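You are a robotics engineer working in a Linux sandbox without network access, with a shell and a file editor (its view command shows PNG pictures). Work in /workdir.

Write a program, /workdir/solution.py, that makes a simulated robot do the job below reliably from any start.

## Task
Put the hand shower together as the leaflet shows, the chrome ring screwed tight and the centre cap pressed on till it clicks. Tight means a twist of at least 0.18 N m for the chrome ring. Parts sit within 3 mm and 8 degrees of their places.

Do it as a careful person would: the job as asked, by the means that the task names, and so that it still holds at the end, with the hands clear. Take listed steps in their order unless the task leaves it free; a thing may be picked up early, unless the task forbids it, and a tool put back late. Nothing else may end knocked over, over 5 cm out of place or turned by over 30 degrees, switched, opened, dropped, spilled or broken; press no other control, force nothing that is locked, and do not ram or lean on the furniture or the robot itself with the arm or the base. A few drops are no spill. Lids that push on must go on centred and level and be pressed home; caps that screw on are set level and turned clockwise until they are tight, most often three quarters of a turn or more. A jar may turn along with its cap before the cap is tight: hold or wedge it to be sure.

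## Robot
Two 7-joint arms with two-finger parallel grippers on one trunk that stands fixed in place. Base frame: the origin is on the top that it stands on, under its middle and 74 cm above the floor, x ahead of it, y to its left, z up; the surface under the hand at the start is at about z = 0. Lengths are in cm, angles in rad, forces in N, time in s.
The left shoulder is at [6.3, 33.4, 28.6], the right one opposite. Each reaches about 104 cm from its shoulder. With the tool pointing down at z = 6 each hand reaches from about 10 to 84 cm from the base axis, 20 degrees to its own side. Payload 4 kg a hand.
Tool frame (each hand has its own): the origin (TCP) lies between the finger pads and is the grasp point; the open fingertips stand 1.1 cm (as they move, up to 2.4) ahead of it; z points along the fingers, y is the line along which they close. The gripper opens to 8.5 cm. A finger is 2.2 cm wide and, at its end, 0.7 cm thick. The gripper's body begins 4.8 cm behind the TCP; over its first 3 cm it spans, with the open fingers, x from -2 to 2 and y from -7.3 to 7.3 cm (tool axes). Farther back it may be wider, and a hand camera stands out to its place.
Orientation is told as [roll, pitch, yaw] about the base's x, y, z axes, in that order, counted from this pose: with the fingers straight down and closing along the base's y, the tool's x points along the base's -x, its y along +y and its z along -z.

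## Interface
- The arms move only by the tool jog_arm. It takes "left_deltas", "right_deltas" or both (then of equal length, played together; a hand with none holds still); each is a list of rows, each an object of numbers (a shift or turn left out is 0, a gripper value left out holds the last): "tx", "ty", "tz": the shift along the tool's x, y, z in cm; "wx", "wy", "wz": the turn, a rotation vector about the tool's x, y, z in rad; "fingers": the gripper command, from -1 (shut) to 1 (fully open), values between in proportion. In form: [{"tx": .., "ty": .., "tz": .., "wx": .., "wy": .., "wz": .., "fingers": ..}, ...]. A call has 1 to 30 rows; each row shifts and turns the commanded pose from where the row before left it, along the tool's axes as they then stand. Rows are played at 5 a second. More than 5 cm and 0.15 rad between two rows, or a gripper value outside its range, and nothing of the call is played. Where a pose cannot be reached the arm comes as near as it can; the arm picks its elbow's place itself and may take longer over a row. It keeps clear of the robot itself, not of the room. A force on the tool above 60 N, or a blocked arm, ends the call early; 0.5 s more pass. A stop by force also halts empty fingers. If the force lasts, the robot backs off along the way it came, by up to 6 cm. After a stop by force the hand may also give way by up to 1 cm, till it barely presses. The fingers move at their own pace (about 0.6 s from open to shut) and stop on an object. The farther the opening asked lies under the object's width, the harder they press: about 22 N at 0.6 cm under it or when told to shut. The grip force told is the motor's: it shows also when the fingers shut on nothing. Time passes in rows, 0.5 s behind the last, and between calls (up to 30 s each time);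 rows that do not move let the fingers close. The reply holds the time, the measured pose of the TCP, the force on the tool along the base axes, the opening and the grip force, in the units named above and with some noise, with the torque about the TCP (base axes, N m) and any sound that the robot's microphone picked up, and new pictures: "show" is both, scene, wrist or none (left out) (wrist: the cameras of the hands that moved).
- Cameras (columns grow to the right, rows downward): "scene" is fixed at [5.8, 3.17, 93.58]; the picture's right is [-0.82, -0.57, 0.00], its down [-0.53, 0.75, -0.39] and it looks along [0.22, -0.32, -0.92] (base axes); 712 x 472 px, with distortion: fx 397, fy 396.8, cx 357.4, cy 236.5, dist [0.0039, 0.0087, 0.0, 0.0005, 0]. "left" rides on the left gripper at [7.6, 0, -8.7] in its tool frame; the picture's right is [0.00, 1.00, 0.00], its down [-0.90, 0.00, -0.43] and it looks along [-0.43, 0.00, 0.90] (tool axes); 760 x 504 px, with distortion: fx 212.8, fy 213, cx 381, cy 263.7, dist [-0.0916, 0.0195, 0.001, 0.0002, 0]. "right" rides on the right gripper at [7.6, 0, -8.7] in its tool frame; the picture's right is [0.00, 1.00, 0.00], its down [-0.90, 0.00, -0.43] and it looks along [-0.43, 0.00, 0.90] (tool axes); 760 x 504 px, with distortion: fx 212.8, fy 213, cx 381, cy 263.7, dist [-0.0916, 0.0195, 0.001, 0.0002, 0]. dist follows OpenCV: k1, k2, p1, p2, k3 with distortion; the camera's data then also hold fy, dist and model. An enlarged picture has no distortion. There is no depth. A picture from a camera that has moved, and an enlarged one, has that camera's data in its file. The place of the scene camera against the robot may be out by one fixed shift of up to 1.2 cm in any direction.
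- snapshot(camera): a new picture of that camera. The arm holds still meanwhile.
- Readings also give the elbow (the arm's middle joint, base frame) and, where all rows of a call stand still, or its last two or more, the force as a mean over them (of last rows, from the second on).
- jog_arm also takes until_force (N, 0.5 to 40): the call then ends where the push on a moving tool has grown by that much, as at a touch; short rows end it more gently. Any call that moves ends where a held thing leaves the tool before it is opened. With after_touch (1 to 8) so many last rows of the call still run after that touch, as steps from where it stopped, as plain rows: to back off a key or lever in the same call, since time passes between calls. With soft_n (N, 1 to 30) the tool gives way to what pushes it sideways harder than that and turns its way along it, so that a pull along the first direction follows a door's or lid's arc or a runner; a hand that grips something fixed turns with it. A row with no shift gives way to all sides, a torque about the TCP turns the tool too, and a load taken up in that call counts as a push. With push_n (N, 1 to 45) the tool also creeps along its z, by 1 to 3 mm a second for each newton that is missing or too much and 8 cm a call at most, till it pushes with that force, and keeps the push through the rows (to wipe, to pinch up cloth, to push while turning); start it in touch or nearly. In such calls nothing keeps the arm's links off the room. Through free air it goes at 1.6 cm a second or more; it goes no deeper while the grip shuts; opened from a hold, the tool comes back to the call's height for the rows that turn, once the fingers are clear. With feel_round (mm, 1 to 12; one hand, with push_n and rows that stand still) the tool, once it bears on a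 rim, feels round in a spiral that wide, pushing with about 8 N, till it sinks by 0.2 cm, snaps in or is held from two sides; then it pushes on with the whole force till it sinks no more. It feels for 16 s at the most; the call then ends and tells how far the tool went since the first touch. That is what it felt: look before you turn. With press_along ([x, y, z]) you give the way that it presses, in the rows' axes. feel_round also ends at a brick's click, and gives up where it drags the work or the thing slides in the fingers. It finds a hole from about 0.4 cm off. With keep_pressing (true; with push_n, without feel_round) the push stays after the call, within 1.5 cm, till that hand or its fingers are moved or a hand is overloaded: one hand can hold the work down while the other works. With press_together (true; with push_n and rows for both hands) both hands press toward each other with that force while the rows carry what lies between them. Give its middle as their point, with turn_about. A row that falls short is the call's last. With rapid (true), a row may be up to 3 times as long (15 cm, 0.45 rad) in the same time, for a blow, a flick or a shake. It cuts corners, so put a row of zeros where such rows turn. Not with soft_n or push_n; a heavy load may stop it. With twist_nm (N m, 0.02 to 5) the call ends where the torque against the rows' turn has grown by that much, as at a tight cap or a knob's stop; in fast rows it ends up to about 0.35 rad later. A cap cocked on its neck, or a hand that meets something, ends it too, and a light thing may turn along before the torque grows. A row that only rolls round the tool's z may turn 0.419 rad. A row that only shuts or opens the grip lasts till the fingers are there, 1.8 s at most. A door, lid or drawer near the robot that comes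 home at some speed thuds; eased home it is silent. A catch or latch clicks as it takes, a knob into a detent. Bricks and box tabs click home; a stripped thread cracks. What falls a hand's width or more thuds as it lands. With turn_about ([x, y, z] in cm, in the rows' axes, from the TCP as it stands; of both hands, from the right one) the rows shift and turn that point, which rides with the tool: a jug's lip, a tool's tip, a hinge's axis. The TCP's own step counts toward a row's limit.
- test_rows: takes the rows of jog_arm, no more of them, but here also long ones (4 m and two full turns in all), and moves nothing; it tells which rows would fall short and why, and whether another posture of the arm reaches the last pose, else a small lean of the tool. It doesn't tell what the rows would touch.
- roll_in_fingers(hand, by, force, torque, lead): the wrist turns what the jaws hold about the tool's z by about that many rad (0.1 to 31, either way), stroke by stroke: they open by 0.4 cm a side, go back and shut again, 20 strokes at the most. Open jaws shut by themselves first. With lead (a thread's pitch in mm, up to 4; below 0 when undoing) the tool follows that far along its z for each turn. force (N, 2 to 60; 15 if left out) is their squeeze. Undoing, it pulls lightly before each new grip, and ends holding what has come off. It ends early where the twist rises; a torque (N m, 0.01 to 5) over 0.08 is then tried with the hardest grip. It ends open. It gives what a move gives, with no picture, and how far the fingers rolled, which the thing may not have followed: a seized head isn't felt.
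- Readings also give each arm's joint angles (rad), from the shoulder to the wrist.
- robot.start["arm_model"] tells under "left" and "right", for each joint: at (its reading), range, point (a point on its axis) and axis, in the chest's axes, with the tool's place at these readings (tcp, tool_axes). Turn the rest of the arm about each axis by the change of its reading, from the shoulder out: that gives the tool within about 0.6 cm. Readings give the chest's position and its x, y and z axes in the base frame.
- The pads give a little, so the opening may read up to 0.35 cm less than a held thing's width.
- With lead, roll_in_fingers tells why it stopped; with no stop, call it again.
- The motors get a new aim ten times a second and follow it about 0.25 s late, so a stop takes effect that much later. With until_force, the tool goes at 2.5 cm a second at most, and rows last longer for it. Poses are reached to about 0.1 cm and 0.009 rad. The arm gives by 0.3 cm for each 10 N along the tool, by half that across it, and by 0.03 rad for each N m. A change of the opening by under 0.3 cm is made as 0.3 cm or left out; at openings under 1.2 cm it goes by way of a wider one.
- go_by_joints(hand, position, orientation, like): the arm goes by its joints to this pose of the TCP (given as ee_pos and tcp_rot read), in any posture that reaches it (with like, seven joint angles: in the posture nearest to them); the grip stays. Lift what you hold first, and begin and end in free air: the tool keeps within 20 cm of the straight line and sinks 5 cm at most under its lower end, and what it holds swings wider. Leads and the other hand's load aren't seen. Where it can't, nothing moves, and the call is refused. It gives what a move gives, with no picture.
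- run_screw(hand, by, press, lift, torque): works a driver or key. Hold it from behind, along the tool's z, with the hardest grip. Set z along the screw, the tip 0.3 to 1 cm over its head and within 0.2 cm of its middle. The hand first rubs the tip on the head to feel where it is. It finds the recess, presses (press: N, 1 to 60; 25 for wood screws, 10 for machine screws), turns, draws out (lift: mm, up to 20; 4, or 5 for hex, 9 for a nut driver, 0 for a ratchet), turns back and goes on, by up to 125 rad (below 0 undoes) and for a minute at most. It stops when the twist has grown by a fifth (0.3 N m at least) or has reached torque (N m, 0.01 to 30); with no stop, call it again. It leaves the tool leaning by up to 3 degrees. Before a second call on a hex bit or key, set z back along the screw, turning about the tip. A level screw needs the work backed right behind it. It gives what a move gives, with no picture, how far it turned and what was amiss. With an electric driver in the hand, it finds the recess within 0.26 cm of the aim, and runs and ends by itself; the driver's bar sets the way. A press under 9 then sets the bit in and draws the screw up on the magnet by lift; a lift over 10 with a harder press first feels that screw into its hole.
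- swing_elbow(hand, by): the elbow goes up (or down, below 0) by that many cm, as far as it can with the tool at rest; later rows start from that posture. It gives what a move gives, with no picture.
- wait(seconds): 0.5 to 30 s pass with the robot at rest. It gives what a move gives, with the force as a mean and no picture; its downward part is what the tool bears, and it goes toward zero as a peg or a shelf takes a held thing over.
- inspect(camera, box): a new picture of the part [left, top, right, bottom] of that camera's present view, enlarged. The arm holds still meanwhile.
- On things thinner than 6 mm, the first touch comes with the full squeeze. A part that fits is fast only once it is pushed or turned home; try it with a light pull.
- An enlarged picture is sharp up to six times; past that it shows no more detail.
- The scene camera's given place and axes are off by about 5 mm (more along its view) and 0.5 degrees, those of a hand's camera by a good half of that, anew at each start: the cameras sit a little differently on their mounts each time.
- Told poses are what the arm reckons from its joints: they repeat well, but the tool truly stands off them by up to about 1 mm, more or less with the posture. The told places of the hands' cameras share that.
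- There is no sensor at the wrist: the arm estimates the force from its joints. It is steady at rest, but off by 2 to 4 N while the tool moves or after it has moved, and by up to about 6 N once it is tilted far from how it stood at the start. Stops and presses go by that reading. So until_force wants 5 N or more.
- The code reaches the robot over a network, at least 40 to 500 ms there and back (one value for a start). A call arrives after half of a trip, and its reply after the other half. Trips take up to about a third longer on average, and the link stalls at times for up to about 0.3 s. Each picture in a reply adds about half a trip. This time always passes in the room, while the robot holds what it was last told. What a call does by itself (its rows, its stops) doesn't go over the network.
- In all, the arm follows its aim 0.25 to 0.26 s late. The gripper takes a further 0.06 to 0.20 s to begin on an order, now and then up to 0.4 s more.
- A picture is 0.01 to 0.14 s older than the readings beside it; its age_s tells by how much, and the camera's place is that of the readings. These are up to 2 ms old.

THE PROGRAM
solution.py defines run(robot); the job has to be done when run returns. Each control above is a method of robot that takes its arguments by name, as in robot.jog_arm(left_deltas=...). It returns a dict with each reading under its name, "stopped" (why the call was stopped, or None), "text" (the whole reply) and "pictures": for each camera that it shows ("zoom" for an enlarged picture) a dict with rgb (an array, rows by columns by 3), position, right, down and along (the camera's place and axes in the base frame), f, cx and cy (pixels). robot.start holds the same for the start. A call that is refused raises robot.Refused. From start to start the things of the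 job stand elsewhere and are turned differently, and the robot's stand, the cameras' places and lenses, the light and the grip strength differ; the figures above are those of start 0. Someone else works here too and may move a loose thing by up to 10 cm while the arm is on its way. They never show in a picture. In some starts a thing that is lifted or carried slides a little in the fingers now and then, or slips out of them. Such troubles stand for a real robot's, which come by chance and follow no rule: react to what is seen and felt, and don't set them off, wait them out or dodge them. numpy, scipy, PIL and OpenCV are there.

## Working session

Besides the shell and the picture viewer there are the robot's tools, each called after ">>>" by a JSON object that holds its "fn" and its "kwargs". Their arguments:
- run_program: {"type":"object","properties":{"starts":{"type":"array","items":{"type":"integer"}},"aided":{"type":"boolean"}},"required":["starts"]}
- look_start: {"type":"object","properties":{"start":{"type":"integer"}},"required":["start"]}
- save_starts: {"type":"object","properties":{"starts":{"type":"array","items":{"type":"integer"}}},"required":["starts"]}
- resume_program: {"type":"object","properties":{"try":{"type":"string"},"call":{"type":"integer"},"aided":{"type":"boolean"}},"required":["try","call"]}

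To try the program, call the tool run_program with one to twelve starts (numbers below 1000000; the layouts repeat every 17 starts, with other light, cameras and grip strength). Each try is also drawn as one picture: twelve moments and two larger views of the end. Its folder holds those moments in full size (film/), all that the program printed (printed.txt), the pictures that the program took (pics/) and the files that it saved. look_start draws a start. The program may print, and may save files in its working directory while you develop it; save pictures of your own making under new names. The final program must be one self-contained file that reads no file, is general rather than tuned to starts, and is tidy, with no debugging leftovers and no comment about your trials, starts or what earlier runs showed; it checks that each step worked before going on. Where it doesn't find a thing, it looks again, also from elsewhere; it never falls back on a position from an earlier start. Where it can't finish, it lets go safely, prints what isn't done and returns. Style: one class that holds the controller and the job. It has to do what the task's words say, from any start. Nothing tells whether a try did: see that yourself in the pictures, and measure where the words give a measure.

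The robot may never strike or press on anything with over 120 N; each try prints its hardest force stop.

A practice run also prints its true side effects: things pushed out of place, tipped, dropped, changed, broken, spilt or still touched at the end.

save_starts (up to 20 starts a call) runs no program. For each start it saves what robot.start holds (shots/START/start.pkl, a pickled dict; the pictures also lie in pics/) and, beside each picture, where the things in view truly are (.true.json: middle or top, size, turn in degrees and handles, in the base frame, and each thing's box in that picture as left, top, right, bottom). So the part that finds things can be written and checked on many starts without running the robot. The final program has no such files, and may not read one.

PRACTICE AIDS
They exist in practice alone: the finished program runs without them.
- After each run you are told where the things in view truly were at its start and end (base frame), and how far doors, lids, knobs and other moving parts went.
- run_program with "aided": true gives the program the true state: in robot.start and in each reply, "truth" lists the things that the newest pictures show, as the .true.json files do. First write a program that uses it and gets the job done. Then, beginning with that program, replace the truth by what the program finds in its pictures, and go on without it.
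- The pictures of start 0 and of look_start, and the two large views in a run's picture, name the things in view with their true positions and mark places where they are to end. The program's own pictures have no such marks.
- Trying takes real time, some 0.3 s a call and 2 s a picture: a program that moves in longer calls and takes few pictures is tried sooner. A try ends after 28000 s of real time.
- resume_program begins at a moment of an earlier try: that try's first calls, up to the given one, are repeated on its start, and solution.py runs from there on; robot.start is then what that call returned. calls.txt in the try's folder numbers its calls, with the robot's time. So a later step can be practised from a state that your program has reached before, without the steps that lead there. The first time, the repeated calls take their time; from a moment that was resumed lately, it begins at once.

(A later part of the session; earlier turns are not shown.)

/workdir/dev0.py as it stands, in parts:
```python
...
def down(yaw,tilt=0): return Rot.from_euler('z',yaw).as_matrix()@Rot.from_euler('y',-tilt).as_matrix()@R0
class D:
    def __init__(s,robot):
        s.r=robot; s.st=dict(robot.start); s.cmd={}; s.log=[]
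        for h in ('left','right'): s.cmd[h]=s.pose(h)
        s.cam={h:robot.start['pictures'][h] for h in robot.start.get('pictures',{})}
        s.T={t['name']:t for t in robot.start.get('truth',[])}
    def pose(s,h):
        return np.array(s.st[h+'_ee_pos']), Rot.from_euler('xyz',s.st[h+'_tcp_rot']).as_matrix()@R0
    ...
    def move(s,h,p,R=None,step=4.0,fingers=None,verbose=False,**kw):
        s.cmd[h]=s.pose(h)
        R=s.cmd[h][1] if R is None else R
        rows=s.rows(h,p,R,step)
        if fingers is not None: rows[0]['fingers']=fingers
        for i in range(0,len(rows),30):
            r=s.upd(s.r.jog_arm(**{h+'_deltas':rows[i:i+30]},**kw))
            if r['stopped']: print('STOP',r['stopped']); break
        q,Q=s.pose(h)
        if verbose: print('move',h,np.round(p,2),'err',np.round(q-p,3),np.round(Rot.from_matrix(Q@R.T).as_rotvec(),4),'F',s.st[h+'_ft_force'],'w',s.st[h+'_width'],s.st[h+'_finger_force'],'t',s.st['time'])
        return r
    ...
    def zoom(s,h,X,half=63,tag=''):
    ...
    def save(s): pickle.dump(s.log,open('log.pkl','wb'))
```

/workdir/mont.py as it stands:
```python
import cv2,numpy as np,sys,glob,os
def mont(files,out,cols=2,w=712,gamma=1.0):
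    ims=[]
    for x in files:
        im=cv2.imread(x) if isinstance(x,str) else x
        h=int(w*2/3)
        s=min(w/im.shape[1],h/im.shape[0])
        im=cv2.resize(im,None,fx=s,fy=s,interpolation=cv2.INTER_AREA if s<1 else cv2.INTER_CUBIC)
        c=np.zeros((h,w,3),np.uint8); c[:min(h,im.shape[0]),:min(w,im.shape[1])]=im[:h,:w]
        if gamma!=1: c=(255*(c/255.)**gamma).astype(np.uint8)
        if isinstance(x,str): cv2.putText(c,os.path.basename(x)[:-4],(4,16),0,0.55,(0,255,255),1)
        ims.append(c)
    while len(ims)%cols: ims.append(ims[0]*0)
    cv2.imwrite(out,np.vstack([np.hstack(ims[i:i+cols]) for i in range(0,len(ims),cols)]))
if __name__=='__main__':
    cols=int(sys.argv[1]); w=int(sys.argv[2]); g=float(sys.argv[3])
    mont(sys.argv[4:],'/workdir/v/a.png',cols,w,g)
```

>>> {"fn": "run_program", "kwargs": {"starts": [1]}}

```text
start 1: the program ran to its end; ended at 84 s after 83 calls; force stops 0; side effects: none; picture: runs/005_start1/film.png
truly, at the start (base frame, cm): shower handle middle [44.1, -10.8, 3.4], turned -165.0 degrees; seal ring middle [46.0, 16.0, 1.3], turned -90.0 degrees; inlet strainer middle [55.3, 9.0, 0.8], turned -61.0 degrees; diverter disc middle [26.3, 23.2, 0.5], turned -17.0 degrees; pulse wheel middle [37.8, -1.3, 0.5], turned 162.0 degrees; spray chamber middle [27.7, -25.8, 0.7], turned 46.0 degrees; nozzle plate middle [45.5, 8.4, 1.4], turned -90.0 degrees; chrome ring middle [44.0, -34.0, 1.8], turned -101.0 degrees; centre cap middle [22.1, -7.9, 0.6], turned -167.0 degrees; leaflet middle [67.7, -13.7, 13.3], turned -90.0 degrees
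truly, at the end (base frame, cm): shower handle middle [44.1, -10.8, 3.4], turned -165.0 degrees; seal ring middle [46.0, 16.0, 1.3], turned -90.0 degrees; inlet strainer middle [55.3, 9.0, 0.8], turned -61.0 degrees; diverter disc middle [26.3, 23.2, 0.5], turned -17.0 degrees; pulse wheel middle [37.8, -1.3, 0.5], turned 162.0 degrees; spray chamber middle [27.7, -25.8, 0.7], turned 46.0 degrees; nozzle plate middle [45.5, 8.4, 1.4], turned -90.0 degrees; chrome ring middle [44.0, -34.0, 1.8], turned -101.0 degrees; centre cap middle [22.1, -7.9, 0.6], turned -167.0 degrees; leaflet middle [67.7, -13.7, 13.3], turned -90.0 degrees
002, 0.0] [-1.0, -0.3, -1.8] 65.5 [0.028, 0.258, -0.744, 2.14, 0.243, 0.824, 2.22]
-- tz 1 still
[0. 0. 1.] err [-0.02  0.01 -0.01] [-0.002, -0.002, 0.0] [-0.5, -1.2, 0.6] 66.9 [0.045, 0.281, -0.731, 2.155, 0.267, 0.792, 2.194]
[0. 0. 0.] err [ 0.    0.03 -0.07] [-0.002, -0.002, 0.0] [-0.1, -0.6, -0.9] 68.3 [0.028, 0.258, -0.745, 2.136, 0.241, 0.827, 2.22]
[0. 0. 1.] err [ 0.    0.   -0.02] [-0.002, -0.002, 0.0] [-1.0, -0.6, 1.6] 69.8 [0.045, 0.281, -0.733, 2.155, 0.267, 0.792, 2.192]
[0. 0. 0.] err [ 0.01  0.05 -0.03] [-0.002, -0.002, 0.0] [-1.2, 0.7, -2.1] 71.2 [0.028, 0.26, -0.747, 2.138, 0.243, 0.826, 2.217]
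[0. 0. 1.] err [ 0.02 -0.01 -0.06] [-0.002, -0.002, 0.0] [-1.0, -1.0, 0.3] 72.6 [0.044, 0.281, -0.735, 2.155, 0.267, 0.794, 2.194]
[0. 0. 0.] err [ 0.03  0.03 -0.05] [-0.002, -0.002, 0.0] [-0.4, -0.5, -1.5] 74.0 [0.024, 0.258, -0.749, 2.138, 0.243, 0.827, 2.218]
-- until force
[0.  0.  0.3] err [ 0.    0.02 -0.05] [-0.002, -0.002, 0.0] [-1.2, -0.6, -0.1] 74.9 [0.03, 0.265, -0.745, 2.142, 0.25, 0.819, 2.211]
[0.  0.  0.6] err [-0.03  0.03  0.02] [-0.002, -0.002, 0.0] [-1.3, 0.3, 0.2] 75.7 [0.037, 0.274, -0.74, 2.147, 0.258, 0.806, 2.201]
[0.  0.  0.9] err [-0.05  0.    0.03] [-0.002, -0.002, 0.0] [-1.6, -0.3, 1.2] 76.7 [0.042, 0.281, -0.737, 2.154, 0.267, 0.798, 2.192]
[0.  0.  1.2] err [-0.07  0.   -0.  ] [-0.002, -0.002, 0.0] [-1.3, -1.0, 0.9] 77.5 [0.047, 0.286, -0.733, 2.157, 0.274, 0.787, 2.187]
[0.  0.  1.5] err [-0.05  0.02 -0.03] [-0.002, -0.002, 0.0] [-1.5, -1.2, 0.7] 78.3 [0.052, 0.293, -0.73, 2.162, 0.281, 0.778, 2.178]
[0.  0.  1.8] err [-0.04  0.03  0.01] [-0.002, -0.002, 0.0] [-1.3, -1.0, 0.2] 79.2 [0.059, 0.3, -0.724, 2.168, 0.29, 0.768, 2.169]
-- soft
[0.  0.  0.3] err [ 0.   -0.01  0.  ] [-0.002, -0.002, 0.0] [-1.5, -0.7, 0.8] 80.0 [0.065, 0.307, -0.721, 2.173, 0.298, 0.757, 2.161]
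[0.  0.  0.6] err [-0.01 -0.02  0.06] [-0.002, -0.002, 0.0] [-1.0, -0.2, -0.2] 80.8 [0.072, 0.316, -0.714, 2.178, 0.307, 0.745, 2.152]
[0.  0.  0.9] err [-0.01 -0.03  0.  ] [-0.002, -0.002, 0.0] [-0.7, -0.7, -0.4] 81.7 [0.077, 0.321, -0.71, 2.183, 0.316, 0.737, 2.145]
[0.  0.  1.2] err [-0.02 -0.07  0.01] [-0.002, -0.002, 0.0] [-1.7, 0.5, 0.2] 82.5 [0.082, 0.328, -0.705, 2.189, 0.323, 0.726, 2.136]
[0.  0.  1.5] err [-0.05 -0.05  0.  ] [-0.002, -0.002, 0.0] [-1.4, 0.1, 0.2] 83.3 [0.087, 0.335, -0.7, 2.192, 0.332, 0.717, 2.129]
[0.  0.  1.8] err [-0.01 -0.06  0.02] [-0.002, 0.0, 0.0] [-1.5, -0.2, 0.7] 84.1 [0.094, 0.342, -0.695, 2.197, 0.34, 0.707, 2.121]
```

```bash
cd /workdir; cat runs/005_start1/printed.txt
```

```text
move right [ 30 -15  20] err [-0.06 -0.04  0.02] [-0.002 -0.004 -0.   ] F [-1.9, -0.8, 0.0] w 8.53 0.1 t 1.6
-- still
[0. 0. 0.] err [-0.05  0.01  0.  ] [-0.002, -0.002, 0.0] [-1.8, -0.7, -0.2] 2.5 [-0.021, 0.19, -0.757, 2.091, 0.168, 0.918, 2.311]
[0. 0. 0.] err [-0.05  0.01  0.  ] [-0.002, -0.002, 0.0] [-1.8, -0.8, -0.2] 3.4 [-0.021, 0.19, -0.757, 2.091, 0.168, 0.918, 2.311]
-- tz .3
[0.  0.  0.3] err [-0.02  0.01  0.  ] [-0.002, -0.002, 0.0] [-1.7, -0.9, 0.4] 4.2 [-0.017, 0.197, -0.756, 2.098, 0.175, 0.908, 2.304]
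[0.  0.  0.6] err [-0.03  0.01  0.05] [-0.002, -0.002, 0.0] [-1.9, 0.0, 1.0] 5.0 [-0.012, 0.204, -0.754, 2.103, 0.182, 0.897, 2.295]
[0.  0.  0.9] err [ 0.04  0.04 -0.01] [-0.002, -0.002, 0.0] [-1.1, 0.5, 1.4] 5.8 [-0.007, 0.209, -0.752, 2.108, 0.187, 0.888, 2.288]
[0.  0.  1.2] err [ 0.05  0.06 -0.  ] [-0.002, -0.002, 0.0] [-1.2, 0.3, 1.0] 6.7 [-0.002, 0.215, -0.75, 2.115, 0.194, 0.878, 2.281]
[0.  0.  1.5] err [-0.01  0.04  0.05] [-0.002, -0.002, 0.0] [-0.9, 0.1, 1.4] 7.5 [0.003, 0.223, -0.747, 2.121, 0.202, 0.867, 2.272]
[0.  0.  1.8] err [-0.02  0.04 -0.02] [-0.002, -0.002, 0.0] [-0.8, -0.4, 1.1] 8.3 [0.005, 0.229, -0.745, 2.124, 0.208, 0.859, 2.267]
[0.  0.  2.1] err [-0.02  0.03  0.01] [-0.002, -0.002, 0.0] [-0.9, -1.1, 0.5] 9.1 [0.01, 0.236, -0.742, 2.131, 0.215, 0.846, 2.258]
[0.  0.  2.4] err [-0.03  0.02  0.03] [-0.002, -0.002, 0.0] [0.4, -0.4, 0.3] 10.0 [0.016, 0.243, -0.738, 2.136, 0.223, 0.836, 2.251]
-- tz .05
[0.   0.   0.05] err [ 0.    0.   -0.07] [-0.002, -0.002, 0.0] [0.5, -0.4, 0.5] 10.8 [0.016, 0.243, -0.738, 2.136, 0.223, 0.836, 2.251]
[0.  0.  0.1] err [ 0.   -0.02 -0.01] [-0.002, -0.002, 0.0] [0.2, -0.3, 0.5] 11.6 [0.017, 0.244, -0.738, 2.138, 0.225, 0.833, 2.248]
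[0.   0.   0.15] err [ 0.   -0.01 -0.07] [-0.002, -0.002, 0.0] [0.4, -0.4, 0.4] 12.4 [0.017, 0.244, -0.738, 2.138, 0.225, 0.833, 2.248]
[0.  0.  0.2] err [ 0.03 -0.03 -0.01] [-0.002, -0.002, 0.0] [0.7, -0.6, 0.0] 13.3 [0.019, 0.248, -0.737, 2.14, 0.229, 0.829, 2.246]
[0.   0.   0.25] err [ 0.03 -0.02 -0.07] [-0.002, -0.002, 0.0] [0.7, -0.3, -0.2] 14.1 [0.019, 0.246, -0.737, 2.14, 0.229, 0.829, 2.246]
[0.  0.  0.3] err [ 0.01  0.   -0.04] [-0.002, -0.002, 0.0] [0.1, -1.0, -0.1] 14.9 [0.021, 0.25, -0.737, 2.142, 0.23, 0.826, 2.243]
[0.   0.   0.35] err [ 0.   0.  -0.1] [-0.002, -0.002, 0.0] [0.2, -0.5, -0.6] 15.7 [0.021, 0.25, -0.737, 2.142, 0.23, 0.826, 2.243]
[0.  0.  0.4] err [ 0.02  0.   -0.03] [-0.002, -0.002, 0.0] [0.7, -0.6, -0.5] 16.6 [0.023, 0.251, -0.735, 2.143, 0.234, 0.822, 2.241]
-- tx .02
[0.02 0.   0.  ] err [-0.03  0.   -0.01] [-0.002, -0.002, 0.0] [0.6, -0.5, -0.4] 17.4 [0.023, 0.251, -0.735, 2.143, 0.232, 0.822, 2.241]
[0.04 0.   0.  ] err [0.06 0.03 0.01] [-0.002, -0.002, 0.0] [1.4, -0.4, -0.8] 18.2 [0.024, 0.25, -0.737, 2.147, 0.232, 0.822, 2.239]
[0.06 0.   0.  ] err [0.03 0.02 0.  ] [-0.002, -0.002, 0.0] [1.4, -0.5, -1.0] 19.0 [0.023, 0.25, -0.735, 2.145, 0.232, 0.822, 2.239]
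[0.08 0.   0.  ] err [0.01 0.02 0.01] [-0.002, -0.002, 0.0] [1.3, -0.5, -0.8] 19.9 [0.023, 0.25, -0.735, 2.145, 0.232, 0.822, 2.239]
[0.1 0.  0. ] err [-0.01  0.02  0.  ] [-0.002, -0.002, 0.0] [1.3, -0.4, -0.8] 20.7 [0.023, 0.25, -0.735, 2.145, 0.232, 0.822, 2.239]
[0.12 0.   0.  ] err [-0.03  0.02  0.01] [-0.002, -0.002, 0.0] [1.3, -0.5, -0.8] 21.5 [0.023, 0.25, -0.735, 2.145, 0.232, 0.822, 2.239]
[0.14 0.   0.  ] err [0.01 0.03 0.03] [-0.002, -0.002, 0.0] [1.8, -0.1, -0.5] 22.3 [0.024, 0.25, -0.737, 2.149, 0.23, 0.82, 2.238]
[0.16 0.   0.  ] err [-0.02  0.03  0.01] [-0.002, -0.002, 0.0] [1.8, -0.3, -0.6] 23.2 [0.024, 0.248, -0.737, 2.147, 0.23, 0.822, 2.238]
[0.18 0.   0.  ] err [-0.03  0.03  0.02] [-0.002, -0.002, 0.0] [1.8, -0.3, -0.8] 24.0 [0.024, 0.25, -0.737, 2.147, 0.23, 0.822, 2.238]
[0.2 0.  0. ] err [-0.05  0.03  0.02] [-0.002, -0.002, 0.0] [1.6, -0.2, -0.5] 24.8 [0.024, 0.25, -0.737, 2.147, 0.23, 0.822, 2.238]
[0.22 0.   0.  ] err [-0.07  0.03  0.02] [-0.002, -0.002, 0.0] [1.8, -0.3, -0.8] 25.6 [0.024, 0.25, -0.737, 2.147, 0.23, 0.822, 2.238]
[0.24 0.   0.  ] err [-0.09  0.03  0.02] [-0.002, -0.002, 0.0] [1.9, -0.2, -0.5] 26.5 [0.024, 0.25, -0.737, 2.147, 0.23, 0.822, 2.238]
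-- tx -.02
[-0.02  0.    0.  ] err [0.02 0.   0.  ] [-0.002, -0.002, 0.0] [1.8, -0.2, -0.8] 27.3 [0.024, 0.25, -0.737, 2.147, 0.23, 0.822, 2.238]
[-0.04  0.    0.  ] err [0.04 0.   0.  ] [-0.002, -0.002, 0.0] [1.7, -0.3, -0.7] 28.1 [0.024, 0.25, -0.737, 2.147, 0.23, 0.822, 2.238]
[-0.06  0.    0.  ] err [0.06 0.   0.  ] [-0.002, -0.002, 0.0] [1.8, -0.2, -0.6] 28.9 [0.024, 0.25, -0.737, 2.147, 0.23, 0.822, 2.238]
[-0.08  0.    0.  ] err [0.08 0.   0.  ] [-0.002, -0.002, 0.0] [1.7, -0.1, -0.8] 29.8 [0.024, 0.25, -0.737, 2.147, 0.23, 0.822, 2.238]
[-0.1  0.   0. ] err [0.1 0.  0. ] [-0.002, -0.002, 0.0] [1.9, -0.4, -0.8] 30.6 [0.024, 0.25, -0.737, 2.147, 0.23, 0.822, 2.238]
[-0.12  0.    0.  ] err [0.12 0.   0.  ] [-0.002, -0.002, 0.0] [2.0, -0.3, -0.6] 31.4 [0.024, 0.25, -0.737, 2.147, 0.23, 0.822, 2.238]
[-0.14  0.    0.  ] err [ 0.04 -0.01  0.01] [-0.002, -0.002, 0.0] [1.1, -0.1, -0.9] 32.3 [0.023, 0.25, -0.735, 2.145, 0.232, 0.822, 2.239]
[-0.16  0.    0.  ] err [ 0.07 -0.01  0.01] [-0.002, -0.002, 0.0] [1.3, -0.2, -1.0] 33.1 [0.023, 0.25, -0.735, 2.145, 0.232, 0.822, 2.239]
[-0.18  0.    0.  ] err [ 0.09 -0.01  0.01] [-0.002, -0.002, 0.0] [1.2, -0.4, -1.2] 33.9 [0.023, 0.25, -0.735, 2.145, 0.232, 0.822, 2.239]
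[-0.2  0.   0. ] err [ 0.11 -0.01  0.01] [-0.002, -0.002, 0.0] [1.0, 0.0, -1.1] 34.8 [0.023, 0.25, -0.735, 2.145, 0.232, 0.822, 2.239]
[-0.22  0.    0.  ] err [ 0.13 -0.01  0.01] [-0.002, -0.002, 0.0] [1.2, -0.2, -1.2] 35.6 [0.023, 0.25, -0.735, 2.145, 0.232, 0.822, 2.239]
[-0.24  0.    0.  ] err [ 0.07 -0.04  0.01] [-0.002, -0.002, 0.0] [0.4, 0.0, -1.4] 36.4 [0.023, 0.251, -0.735, 2.143, 0.234, 0.822, 2.241]
-- ty .05
[0.   0.05 0.  ] err [ 0.01 -0.04  0.01] [-0.002, -0.002, 0.0] [0.6, -0.1, -1.2] 37.2 [0.023, 0.251, -0.735, 2.143, 0.234, 0.822, 2.239]
[0.  0.1 0. ] err [-0.01  0.03 -0.01] [-0.002, -0.002, 0.0] [0.3, -0.5, -1.1] 38.1 [0.026, 0.253, -0.735, 2.142, 0.236, 0.824, 2.236]
[0.   0.15 0.  ] err [-0.01 -0.03  0.  ] [-0.002, -0.002, 0.0] [0.6, -0.3, -1.2] 38.9 [0.026, 0.253, -0.735, 2.142, 0.236, 0.822, 2.236]
[0.  0.2 0. ] err [ 0.06  0.03 -0.01] [-0.002, -0.002, 0.0] [1.2, -0.8, -0.7] 39.7 [0.03, 0.255, -0.735, 2.142, 0.236, 0.824, 2.231]
[0.   0.25 0.  ] err [ 0.06 -0.03 -0.01] [-0.002, -0.002, 0.0] [1.2, -1.0, -0.8] 40.5 [0.03, 0.255, -0.735, 2.142, 0.236, 0.824, 2.231]
[0.  0.3 0. ] err [0.03 0.04 0.01] [-0.002, -0.002, 0.0] [1.1, -1.3, -0.8] 41.4 [0.033, 0.257, -0.735, 2.14, 0.237, 0.824, 2.227]
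[0.   0.35 0.  ] err [ 0.03 -0.02  0.02] [-0.002, -0.002, 0.0] [1.1, -1.2, -0.7] 42.2 [0.033, 0.257, -0.735, 2.14, 0.237, 0.824, 2.227]
[0.  0.4 0. ] err [0.   0.02 0.  ] [-0.002, -0.002, 0.0] [0.8, -1.6, -0.9] 43.0 [0.037, 0.258, -0.735, 2.138, 0.239, 0.824, 2.224]
-- tz 1 back and forth
[0. 0. 1.] err [0.07 0.05 0.  ] [-0.002, 0.0, 0.0] [-0.1, -0.5, 0.9] 43.9 [0.056, 0.281, -0.723, 2.155, 0.264, 0.792, 2.196]
[0. 0. 0.] err [ 0.05  0.05 -0.07] [-0.002, -0.004, 0.0] [-1.9, -1.1, -0.3] 44.7 [0.035, 0.257, -0.737, 2.138, 0.237, 0.826, 2.224]
[0. 0. 1.] err [ 0.06  0.   -0.04] [-0.002, 0.0, 0.0] [-1.7, -0.3, 0.4] 45.5 [0.052, 0.279, -0.724, 2.154, 0.262, 0.794, 2.197]
[0. 0. 0.] err [ 0.05 -0.05 -0.07] [-0.002, -0.004, 0.0] [-1.3, 0.6, -1.0] 46.4 [0.031, 0.255, -0.738, 2.138, 0.237, 0.826, 2.225]
[0. 0. 1.] err [ 0.02 -0.02  0.03] [-0.002, 0.0, 0.0] [-0.2, 0.4, 1.1] 47.2 [0.051, 0.281, -0.726, 2.155, 0.265, 0.792, 2.197]
[0. 0. 0.] err [0.04 0.03 0.  ] [-0.002, -0.004, 0.0] [-0.1, -0.3, -1.3] 48.0 [0.033, 0.258, -0.74, 2.138, 0.239, 0.826, 2.222]
[0. 0. 1.] err [ 0.02 -0.03 -0.05] [-0.002, 0.0, 0.0] [-1.5, -1.3, 0.0] 48.9 [0.049, 0.281, -0.728, 2.154, 0.264, 0.794, 2.197]
[0. 0. 0.] err [ 0.03  0.05 -0.05] [-0.002, -0.004, 0.0] [-0.1, -1.6, -2.7] 49.7 [0.033, 0.258, -0.742, 2.138, 0.241, 0.826, 2.218]
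-- tz 1 slow
[0. 0. 1.] err [ 0.01 -0.07 -0.01] [-0.002, -0.002, 0.0] [0.0, -1.3, -0.8] 52.3 [0.049, 0.281, -0.73, 2.155, 0.265, 0.794, 2.196]
[0. 0. 0.] err [ 0.02 -0.02  0.05] [-0.002, -0.002, 0.0] [-0.9, 0.0, -1.2] 54.9 [0.031, 0.26, -0.742, 2.136, 0.241, 0.826, 2.218]
[0. 0. 1.] err [ 0.06 -0.09  0.  ] [-0.002, -0.002, 0.0] [-1.1, -1.2, 0.7] 57.5 [0.047, 0.279, -0.731, 2.155, 0.264, 0.794, 2.197]
[0. 0. 0.] err [-0.01 -0.04  0.01] [-0.002, -0.002, 0.0] [-1.2, -1.8, -1.0] 60.2 [0.03, 0.258, -0.744, 2.138, 0.241, 0.826, 2.22]
[0. 0. 1.] err [-0.03 -0.06  0.03] [-0.002, -0.002, 0.0] [-0.7, -1.6, 0.3] 62.9 [0.047, 0.283, -0.73, 2.154, 0.267, 0.792, 2.194]
[0. 0. 0.] err [ 0.02 -0.08  0.06] [-0.002, -0.002, 0.0] [-1.0, -0.3, -1.8] 65.5 [0.028, 0.258, -0.744, 2.14, 0.243, 0.824, 2.22]
-- tz 1 still
[0. 0. 1.] err [-0.02  0.01 -0.01] [-0.002, -0.002, 0.0] [-0.5, -1.2, 0.6] 66.9 [0.045, 0.281, -0.731, 2.155, 0.267, 0.792, 2.194]
[0. 0. 0.] err [ 0.    0.03 -0.07] [-0.002, -0.002, 0.0] [-0.1, -0.6, -0.9] 68.3 [0.028, 0.258, -0.745, 2.136, 0.241, 0.827, 2.22]
[0. 0. 1.] err [ 0.    0.   -0.02] [-0.002, -0.002, 0.0] [-1.0, -0.6, 1.6] 69.8 [0.045, 0.281, -0.733, 2.155, 0.267, 0.792, 2.192]
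[0. 0. 0.] err [ 0.01  0.05 -0.03] [-0.002, -0.002, 0.0] [-1.2, 0.7, -2.1] 71.2 [0.028, 0.26, -0.747, 2.138, 0.243, 0.826, 2.217]
[0. 0. 1.] err [ 0.02 -0.01 -0.06] [-0.002, -0.002, 0.0] [-1.0, -1.0, 0.3] 72.6 [0.044, 0.281, -0.735, 2.155, 0.267, 0.794, 2.194]
[0. 0. 0.] err [ 0.03  0.03 -0.05] [-0.002, -0.002, 0.0] [-0.4, -0.5, -1.5] 74.0 [0.024, 0.258, -0.749, 2.138, 0.243, 0.827, 2.218]
-- until force
[0.  0.  0.3] err [ 0.    0.02 -0.05] [-0.002, -0.002, 0.0] [-1.2, -0.6, -0.1] 74.9 [0.03, 0.265, -0.745, 2.142, 0.25, 0.819, 2.211]
[0.  0.  0.6] err [-0.03  0.03  0.02] [-0.002, -0.002, 0.0] [-1.3, 0.3, 0.2] 75.7 [0.037, 0.274, -0.74, 2.147, 0.258, 0.806, 2.201]
[0.  0.  0.9] err [-0.05  0.    0.03] [-0.002, -0.002, 0.0] [-1.6, -0.3, 1.2] 76.7 [0.042, 0.281, -0.737, 2.154, 0.267, 0.798, 2.192]
[0.  0.  1.2] err [-0.07  0.   -0.  ] [-0.002, -0.002, 0.0] [-1.3, -1.0, 0.9] 77.5 [0.047, 0.286, -0.733, 2.157, 0.274, 0.787, 2.187]
[0.  0.  1.5] err [-0.05  0.02 -0.03] [-0.002, -0.002, 0.0] [-1.5, -1.2, 0.7] 78.3 [0.052, 0.293, -0.73, 2.162, 0.281, 0.778, 2.178]
[0.  0.  1.8] err [-0.04  0.03  0.01] [-0.002, -0.002, 0.0] [-1.3, -1.0, 0.2] 79.2 [0.059, 0.3, -0.724, 2.168, 0.29, 0.768, 2.169]
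-- soft
[0.  0.  0.3] err [ 0.   -0.01  0.  ] [-0.002, -0.002, 0.0] [-1.5, -0.7, 0.8] 80.0 [0.065, 0.307, -0.721, 2.173, 0.298, 0.757, 2.161]
[0.  0.  0.6] err [-0.01 -0.02  0.06] [-0.002, -0.002, 0.0] [-1.0, -0.2, -0.2] 80.8 [0.072, 0.316, -0.714, 2.178, 0.307, 0.745, 2.152]
[0.  0.  0.9] err [-0.01 -0.03  0.  ] [-0.002, -0.002, 0.0] [-0.7, -0.7, -0.4] 81.7 [0.077, 0.321, -0.71, 2.183, 0.316, 0.737, 2.145]
[0.  0.  1.2] err [-0.02 -0.07  0.01] [-0.002, -0.002, 0.0] [-1.7, 0.5, 0.2] 82.5 [0.082, 0.328, -0.705, 2.189, 0.323, 0.726, 2.136]
[0.  0.  1.5] err [-0.05 -0.05  0.  ] [-0.002, -0.002, 0.0] [-1.4, 0.1, 0.2] 83.3 [0.087, 0.335, -0.7, 2.192, 0.332, 0.717, 2.129]
[0.  0.  1.8] err [-0.01 -0.06  0.02] [-0.002, 0.0, 0.0] [-1.5, -0.2, 0.7] 84.1 [0.094, 0.342, -0.695, 2.197, 0.34, 0.707, 2.121]
```

```bash
cd /workdir; python3 - <<'EOF'
s=open('dev0.py').read()
s=s.replace("""        s.cmd[h]=s.pose(h)
        R=s.cmd[h][1] if R is None else R
        rows=s.rows(h,p,R,step)""","""        R=s.cmd[h][1] if R is None else R
        rows=s.rows(h,p,R,step)
        s.cmd[h]=(np.array(p,float),R)""")
s=s.replace("""print('STOP',r['stopped']); break""","""print('STOP',r['stopped']); s.cmd[h]=(s.pose(h)[0],R); break""")
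s=s.replace("'t',s.st['time'])","'t',s.st['time'],s.st[h+'_joint angles'])")
open('dev0.py','w').write(s)
EOF
cat > solution.py <<'EOF'
import sys; sys.path.insert(0,'/workdir')
from dev0 import *
def run(robot):
    d=D(robot); h='right'
    print(d.st['right_joint angles'],d.st['left_joint angles'])
    d.move('left',[20,36,45],down(0),verbose=True)
    t=d.T['shower handle']; a=np.radians(t['yaw']); head=np.array(t['centre'])-8.05*np.array([np.cos(a),np.sin(a),0]); head[2]=2.9
    def view(c,yaw,off,z,tilt=0,half=63,tag=''):
        R=down(yaw,tilt)
        p=np.array([c[0],c[1],z])-off*down(yaw)[:,0]
        d.move(h,p,R,verbose=True)
        d.zoom(h,c,half=half,tag=tag)
    d.move(h,[*head[:2],16],down(0))
    for yaw,off,z,tilt in [(0,7.6,11,0),(0,0,11,0),(-1,4,11,0),(-1.6,7.6,16,0),(-2.6,0,11,0),(-2.6,7.6,11,0),(-2.6,0,11,0.5),(-3.4,3,11,0),(-4.2,3,11,0),(-2.6,3,11,0)]:
        view(head+[0,0,1],yaw,off,z,tilt,tag='head')
    for n,yaw in [('diverter disc',-2.2),('nozzle plate',-2),('seal ring',-2),('pulse wheel',-1.3),('inlet strainer',-1.2),('chrome ring',-1.2),('spray chamber',-1.5),('centre cap',-1.5)]:
        c=np.array(d.T[n]['centre']); top=d.T[n]['foot_top_z'][1]
        z=max(top+3,6)
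        d.move(h,[c[0],c[1],12],down(yaw))
        view(c,yaw,0,z,half=70,tag=n)
        view(c,yaw,7.6,z+1,half=70,tag=n)
        d.move(h,d.cmd[h][0]*[1,1,0]+[0,0,12],down(yaw))
    d.save()
EOF
```

```text
(no output)
```

>>> {"fn": "run_program", "kwargs": {"starts": [5], "aided": true}}

```text
start 5: the program ran to its end; ended at 63 s after 70 calls; force stops 0; side effects: none; picture: runs/006_start5/film.png
truly, at the start (base frame, cm): shower handle middle [45.1, -11.6, 3.4], turned -6.0 degrees; seal ring middle [14.0, 6.0, 1.3], turned 0.0 degrees; inlet strainer middle [49.5, 10.1, 0.8], turned 117.0 degrees; diverter disc middle [28.4, -2.7, 0.5], turned 125.0 degrees; pulse wheel middle [40.5, 12.1, 0.5], turned 152.0 degrees; spray chamber middle [58.6, -1.7, 0.7], turned -94.0 degrees; nozzle plate middle [22.3, 6.6, 1.4], turned 2.0 degrees; chrome ring middle [60.8, 12.4, 1.8], turned -104.0 degrees; centre cap middle [61.8, -13.4, 0.6], turned 56.0 degrees; leaflet middle [45.9, 28.9, 13.3], turned 4.0 degrees
truly, at the end (base frame, cm): shower handle middle [45.1, -11.6, 3.4], turned -6.0 degrees; seal ring middle [14.0, 6.0, 1.3], turned 0.0 degrees; inlet strainer middle [49.5, 10.1, 0.8], turned 117.0 degrees; diverter disc middle [28.4, -2.7, 0.5], turned 125.0 degrees; pulse wheel middle [40.5, 12.1, 0.5], turned 152.0 degrees; spray chamber middle [58.6, -1.7, 0.7], turned -94.0 degrees; nozzle plate middle [22.3, 6.6, 1.4], turned 2.0 degrees; chrome ring middle [60.8, 12.4, 1.8], turned -104.0 degrees; centre cap middle [61.8, -13.4, 0.6], turned 56.0 degrees; leaflet middle [45.9, 28.9, 13.3], turned 4.0 degrees
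93 -8.84  7.  ] err [0.003 0.025 0.11 ] [ 0.0073 -0.0053  0.001 ] F [0.4, -0.6, -1.0] w 8.51 0.1 t 27.7 [0.672, 0.454, -0.332, 2.299, 0.351, 0.426, -0.351]
move right [22.3  6.6  6. ] err [-0.07  0.12  0.04] [ 0.0008  0.0018 -0.004 ] F [0.8, -0.1, 0.6] w 8.51 0.2 t 31.3 [0.918, 0.67, -0.382, 1.885, 0.386, 0.66, -0.394]
move right [19.14 -0.31  7.  ] err [0.023 0.061 0.06 ] [ 0.0045 -0.0021 -0.003 ] F [1.2, 0.5, -0.2] w 8.51 0.1 t 32.5 [0.901, 0.536, -0.384, 2.133, 0.386, 0.534, -0.433]
move right [14.  6.  6.] err [0.01 0.09 0.01] [-0.001   0.0027 -0.004 ] F [1.3, 0.4, 0.7] w 8.51 0.0 t 35.8 [1.086, 0.63, -0.394, 1.986, 0.407, 0.602, -0.614]
move right [10.84 -0.91  7.  ] err [-0.017  0.001  0.07 ] [ 0.0027  0.001  -0.004 ] F [1.5, 0.0, 0.9] w 8.51 0.1 t 37.1 [1.121, 0.499, -0.393, 2.22, 0.401, 0.487, -0.689]
move right [40.5 12.1  6. ] err [-0.03  0.13  0.15] [ 0.003  -0.0033 -0.002 ] F [0.9, 0.7, 0.3] w 8.51 0.0 t 41.9 [0.623, 0.942, -0.576, 1.353, 0.552, 1.004, 0.536]
move right [42.53  4.78  7.  ] err [-0.013  0.133  0.09 ] [ 0.0056 -0.0016 -0.    ] F [1.5, 1.1, 0.3] w 8.51 0.0 t 43.0 [0.464, 0.853, -0.592, 1.525, 0.55, 0.927, 0.611]
move right [49.5 10.1  6. ] err [0.   0.18 0.09] [ 0.0017 -0.0015  0.002 ] F [-0.2, -0.2, 0.8] w 8.51 0.1 t 46.4 [0.524, 1.033, -0.588, 1.138, 0.557, 1.121, 0.827]
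move right [52.25  3.02  7.  ] err [0.006 0.123 0.1  ] [ 0.0035 -0.0008  0.001 ] F [1.1, 0.2, 0.6] w 8.51 0.0 t 47.7 [0.363, 0.976, -0.62, 1.258, 0.574, 1.08, 0.904]
move right [60.8 12.4  6.7] err [-0.01  0.12  0.1 ] [0.0019 0.0007 0.001 ] F [0.1, -0.1, 0.4] w 8.51 0.1 t 51.6 [0.597, 1.299, -0.567, 0.422, 0.546, 1.482, 1.122]
move right [63.55  5.32  7.7 ] err [-0.034  0.113  0.15 ] [ 0.0035 -0.0008  0.001 ] F [0.4, 0.3, -0.7] w 8.51 0.1 t 52.9 [0.445, 1.208, -0.572, 0.623, 0.538, 1.398, 1.173]
move right [58.6 -1.7  6. ] err [-0.07  0.14  0.05] [ 0.0003 -0.004   0.001 ] F [1.4, 0.0, 0.4] w 8.51 0.0 t 56.5 [0.293, 1.023, -0.552, 1.148, 0.527, 1.103, 0.784]
move right [59.14 -9.28  7.  ] err [-0.028  0.131  0.07 ] [ 0.0053 -0.0046  0.001 ] F [0.9, -0.2, 0.5] w 8.51 0.0 t 57.7 [0.141, 0.948, -0.564, 1.288, 0.524, 1.044, 0.869]
move right [ 61.8 -13.4   6. ] err [0.06 0.16 0.03] [ 0.0003 -0.004   0.001 ] F [0.6, -0.1, 0.2] w 8.51 0.1 t 61.1 [0.066, 0.986, -0.571, 1.244, 0.546, 1.056, 0.948]
move right [ 62.34 -20.98   7.  ] err [-0.038  0.161  0.01 ] [ 0.0052 -0.0026  0.001 ] F [0.9, 0.2, -0.7] w 8.51 0.2 t 62.2 [-0.084, 0.944, -0.583, 1.314, 0.539, 1.035, 1.063]
```

```bash
cd /workdir; R=$(ls -d runs/* | tail -1); cat $R/printed.txt | cut -c1-220;  python3 mont.py 5 380 1 $R/pics/*zoom.png
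```

```text
[-0.476, 0.55, -1.162, 1.428, 0.503, 1.485, 2.47] [0.086, 0.298, -0.513, 1.403, 0.145, 1.478, 2.548]
STOP stopped in row 9 (left hand): the arm was blocked (upper arm on something outside); the commanded pose is now the measured one
move left [20 36 45] err [ 1.42 -1.29 -0.75] [-0.007  0.005  0.007] F [0.4, 0.8, 1.1] w 8.51 0.1 t 2.6 [0.264, -0.38, 0.197, 1.705, 0.066, 1.815, 3.068]
move right [ 44.69 -10.76  11.  ] err [ 0.026  0.029 -0.03 ] [ 0.001 -0.    -0.002] F [0.4, -0.8, 0.2] w 8.51 0.1 t 6.0 [-0.044, 0.766, -0.909, 1.772, 0.723, 0.974, 1.976]
move right [ 37.09 -10.76  11.  ] err [-0.074  0.039  0.   ] [-0.    -0.007 -0.002] F [1.0, -0.6, 1.0] w 8.51 0.1 t 7.2 [-0.01, 0.656, -0.932, 1.991, 0.712, 0.855, 1.82]
move right [ 39.26 -14.12  11.  ] err [-0.025  0.064  0.04 ] [0.0006 0.0028 0.    ] F [0.4, 0.4, 0.1] w 8.51 0.0 t 9.5 [0.033, 0.559, -0.674, 1.986, 0.494, 0.766, 1.141]
move right [ 36.87 -18.36  16.  ] err [-0.052  0.025 -0.02 ] [ 0.003  -0.0001 -0.002 ] F [1.0, 0.8, -0.6] w 8.51 0.1 t 11.3 [-0.038, 0.347, -0.604, 2.051, 0.264, 0.817, 0.82]
move right [ 37.09 -10.76  11.  ] err [-0.064  0.099  0.03 ] [-0.001   0.0017  0.003 ] F [1.0, -1.1, 0.4] w 8.51 0.1 t 13.7 [0.415, 0.476, -0.278, 1.997, 0.197, 0.698, -0.271]
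move right [ 30.58 -14.68  11.  ] err [-0.062  0.026  0.02 ] [ 0.001  -0.0017  0.005 ] F [1.3, -0.2, 1.2] w 8.51 0.1 t 14.9 [0.401, 0.349, -0.295, 2.234, 0.183, 0.579, -0.286]
move right [ 37.09 -10.76  11.  ] err [-0.004  0.089  0.05 ] [ 0.0035  0.001  -0.0009] F [1.5, -0.4, -0.4] w 8.51 0.1 t 16.4 [0.44, 0.792, -0.271, 1.506, 0.127, 1.363, -0.195]
move right [34.19 -9.99 11.  ] err [-0.004  0.092  0.08 ] [ 0.0056  0.0016 -0.0002] F [0.5, -0.1, 0.0] w 8.51 0.0 t 18.6 [0.637, 0.424, -0.054, 2.063, 0.03, 0.653, -0.969]
move right [35.62 -8.14 11.  ] err [-0.063  0.084  0.06 ] [-0.0008 -0.0027 -0.0032] F [0.5, -0.8, 1.1] w 8.51 0.1 t 20.7 [0.831, 0.459, 0.176, 1.998, -0.117, 0.693, -1.644]
move right [ 34.52 -12.31  11.  ] err [0.017 0.055 0.02 ] [ 0.0009 -0.0053 -0.001 ] F [1.0, 0.5, -0.7] w 8.51 0.1 t 23.9 [0.407, 0.424, -0.29, 2.096, 0.202, 0.642, -0.293]
move right [28.4 -2.7  6. ] err [-0.05  0.12  0.05] [ 0.0032 -0.0024  0.001 ] F [0.0, -0.5, 0.6] w 8.51 0.2 t 26.5 [0.695, 0.586, -0.328, 2.063, 0.351, 0.541, -0.332]
move right [23.93 -8.84  7.  ] err [0.003 0.025 0.11 ] [ 0.0073 -0.0053  0.001 ] F [0.4, -0.6, -1.0] w 8.51 0.1 t 27.7 [0.672, 0.454, -0.332, 2.299, 0.351, 0.426, -0.351]
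move right [22.3  6.6  6. ] err [-0.07  0.12  0.04] [ 0.0008  0.0018 -0.004 ] F [0.8, -0.1, 0.6] w 8.51 0.2 t 31.3 [0.918, 0.67, -0.382, 1.885, 0.386, 0.66, -0.394]
move right [19.14 -0.31  7.  ] err [0.023 0.061 0.06 ] [ 0.0045 -0.0021 -0.003 ] F [1.2, 0.5, -0.2] w 8.51 0.1 t 32.5 [0.901, 0.536, -0.384, 2.133, 0.386, 0.534, -0.433]
move right [14.  6.  6.] err [0.01 0.09 0.01] [-0.001   0.0027 -0.004 ] F [1.3, 0.4, 0.7] w 8.51 0.0 t 35.8 [1.086, 0.63, -0.394, 1.986, 0.407, 0.602, -0.614]
move right [10.84 -0.91  7.  ] err [-0.017  0.001  0.07 ] [ 0.0027  0.001  -0.004 ] F [1.5, 0.0, 0.9] w 8.51 0.1 t 37.1 [1.121, 0.499, -0.393, 2.22, 0.401, 0.487, -0.689]
move right [40.5 12.1  6. ] err [-0.03  0.13  0.15] [ 0.003  -0.0033 -0.002 ] F [0.9, 0.7, 0.3] w 8.51 0.0 t 41.9 [0.623, 0.942, -0.576, 1.353, 0.552, 1.004, 0.536]
move right [42.53  4.78  7.  ] err [-0.013  0.133  0.09 ] [ 0.0056 -0.0016 -0.    ] F [1.5, 1.1, 0.3] w 8.51 0.0 t 43.0 [0.464, 0.853, -0.592, 1.525, 0.55, 0.927, 0.611]
move right [49.5 10.1  6. ] err [0.   0.18 0.09] [ 0.0017 -0.0015  0.002 ] F [-0.2, -0.2, 0.8] w 8.51 0.1 t 46.4 [0.524, 1.033, -0.588, 1.138, 0.557, 1.121, 0.827]
move right [52.25  3.02  7.  ] err [0.006 0.123 0.1  ] [ 0.0035 -0.0008  0.001 ] F [1.1, 0.2, 0.6] w 8.51 0.0 t 47.7 [0.363, 0.976, -0.62, 1.258, 0.574, 1.08, 0.904]
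move right [60.8 12.4  6.7] err [-0.01  0.12  0.1 ] [0.0019 0.0007 0.001 ] F [0.1, -0.1, 0.4] w 8.51 0.1 t 51.6 [0.597, 1.299, -0.567, 0.422, 0.546, 1.482, 1.122]
move right [63.55  5.32  7.7 ] err [-0.034  0.113  0.15 ] [ 0.0035 -0.0008  0.001 ] F [0.4, 0.3, -0.7] w 8.51 0.1 t 52.9 [0.445, 1.208, -0.572, 0.623, 0.538, 1.398, 1.173]
move right [58.6 -1.7  6. ] err [-0.07  0.14  0.05] [ 0.0003 -0.004   0.001 ] F [1.4, 0.0, 0.4] w 8.51 0.0 t 56.5 [0.293, 1.023, -0.552, 1.148, 0.527, 1.103, 0.784]
move right [59.14 -9.28  7.  ] err [-0.028  0.131  0.07 ] [ 0.0053 -0.0046  0.001 ] F [0.9, -0.2, 0.5] w 8.51 0.0 t 57.7 [0.141, 0.948, -0.564, 1.288, 0.524, 1.044, 0.869]
move right [ 61.8 -13.4   6. ] err [0.06 0.16 0.03] [ 0.0003 -0.004   0.001 ] F [0.6, -0.1, 0.2] w 8.51 0.1 t 61.1 [0.066, 0.986, -0.571, 1.244, 0.546, 1.056, 0.948]
move right [ 62.34 -20.98   7.  ] err [-0.038  0.161  0.01 ] [ 0.0052 -0.0026  0.001 ] F [0.9, 0.2, -0.7] w 8.51 0.2 t 62.2 [-0.084, 0.944, -0.583, 1.314, 0.539, 1.035, 1.063]
```

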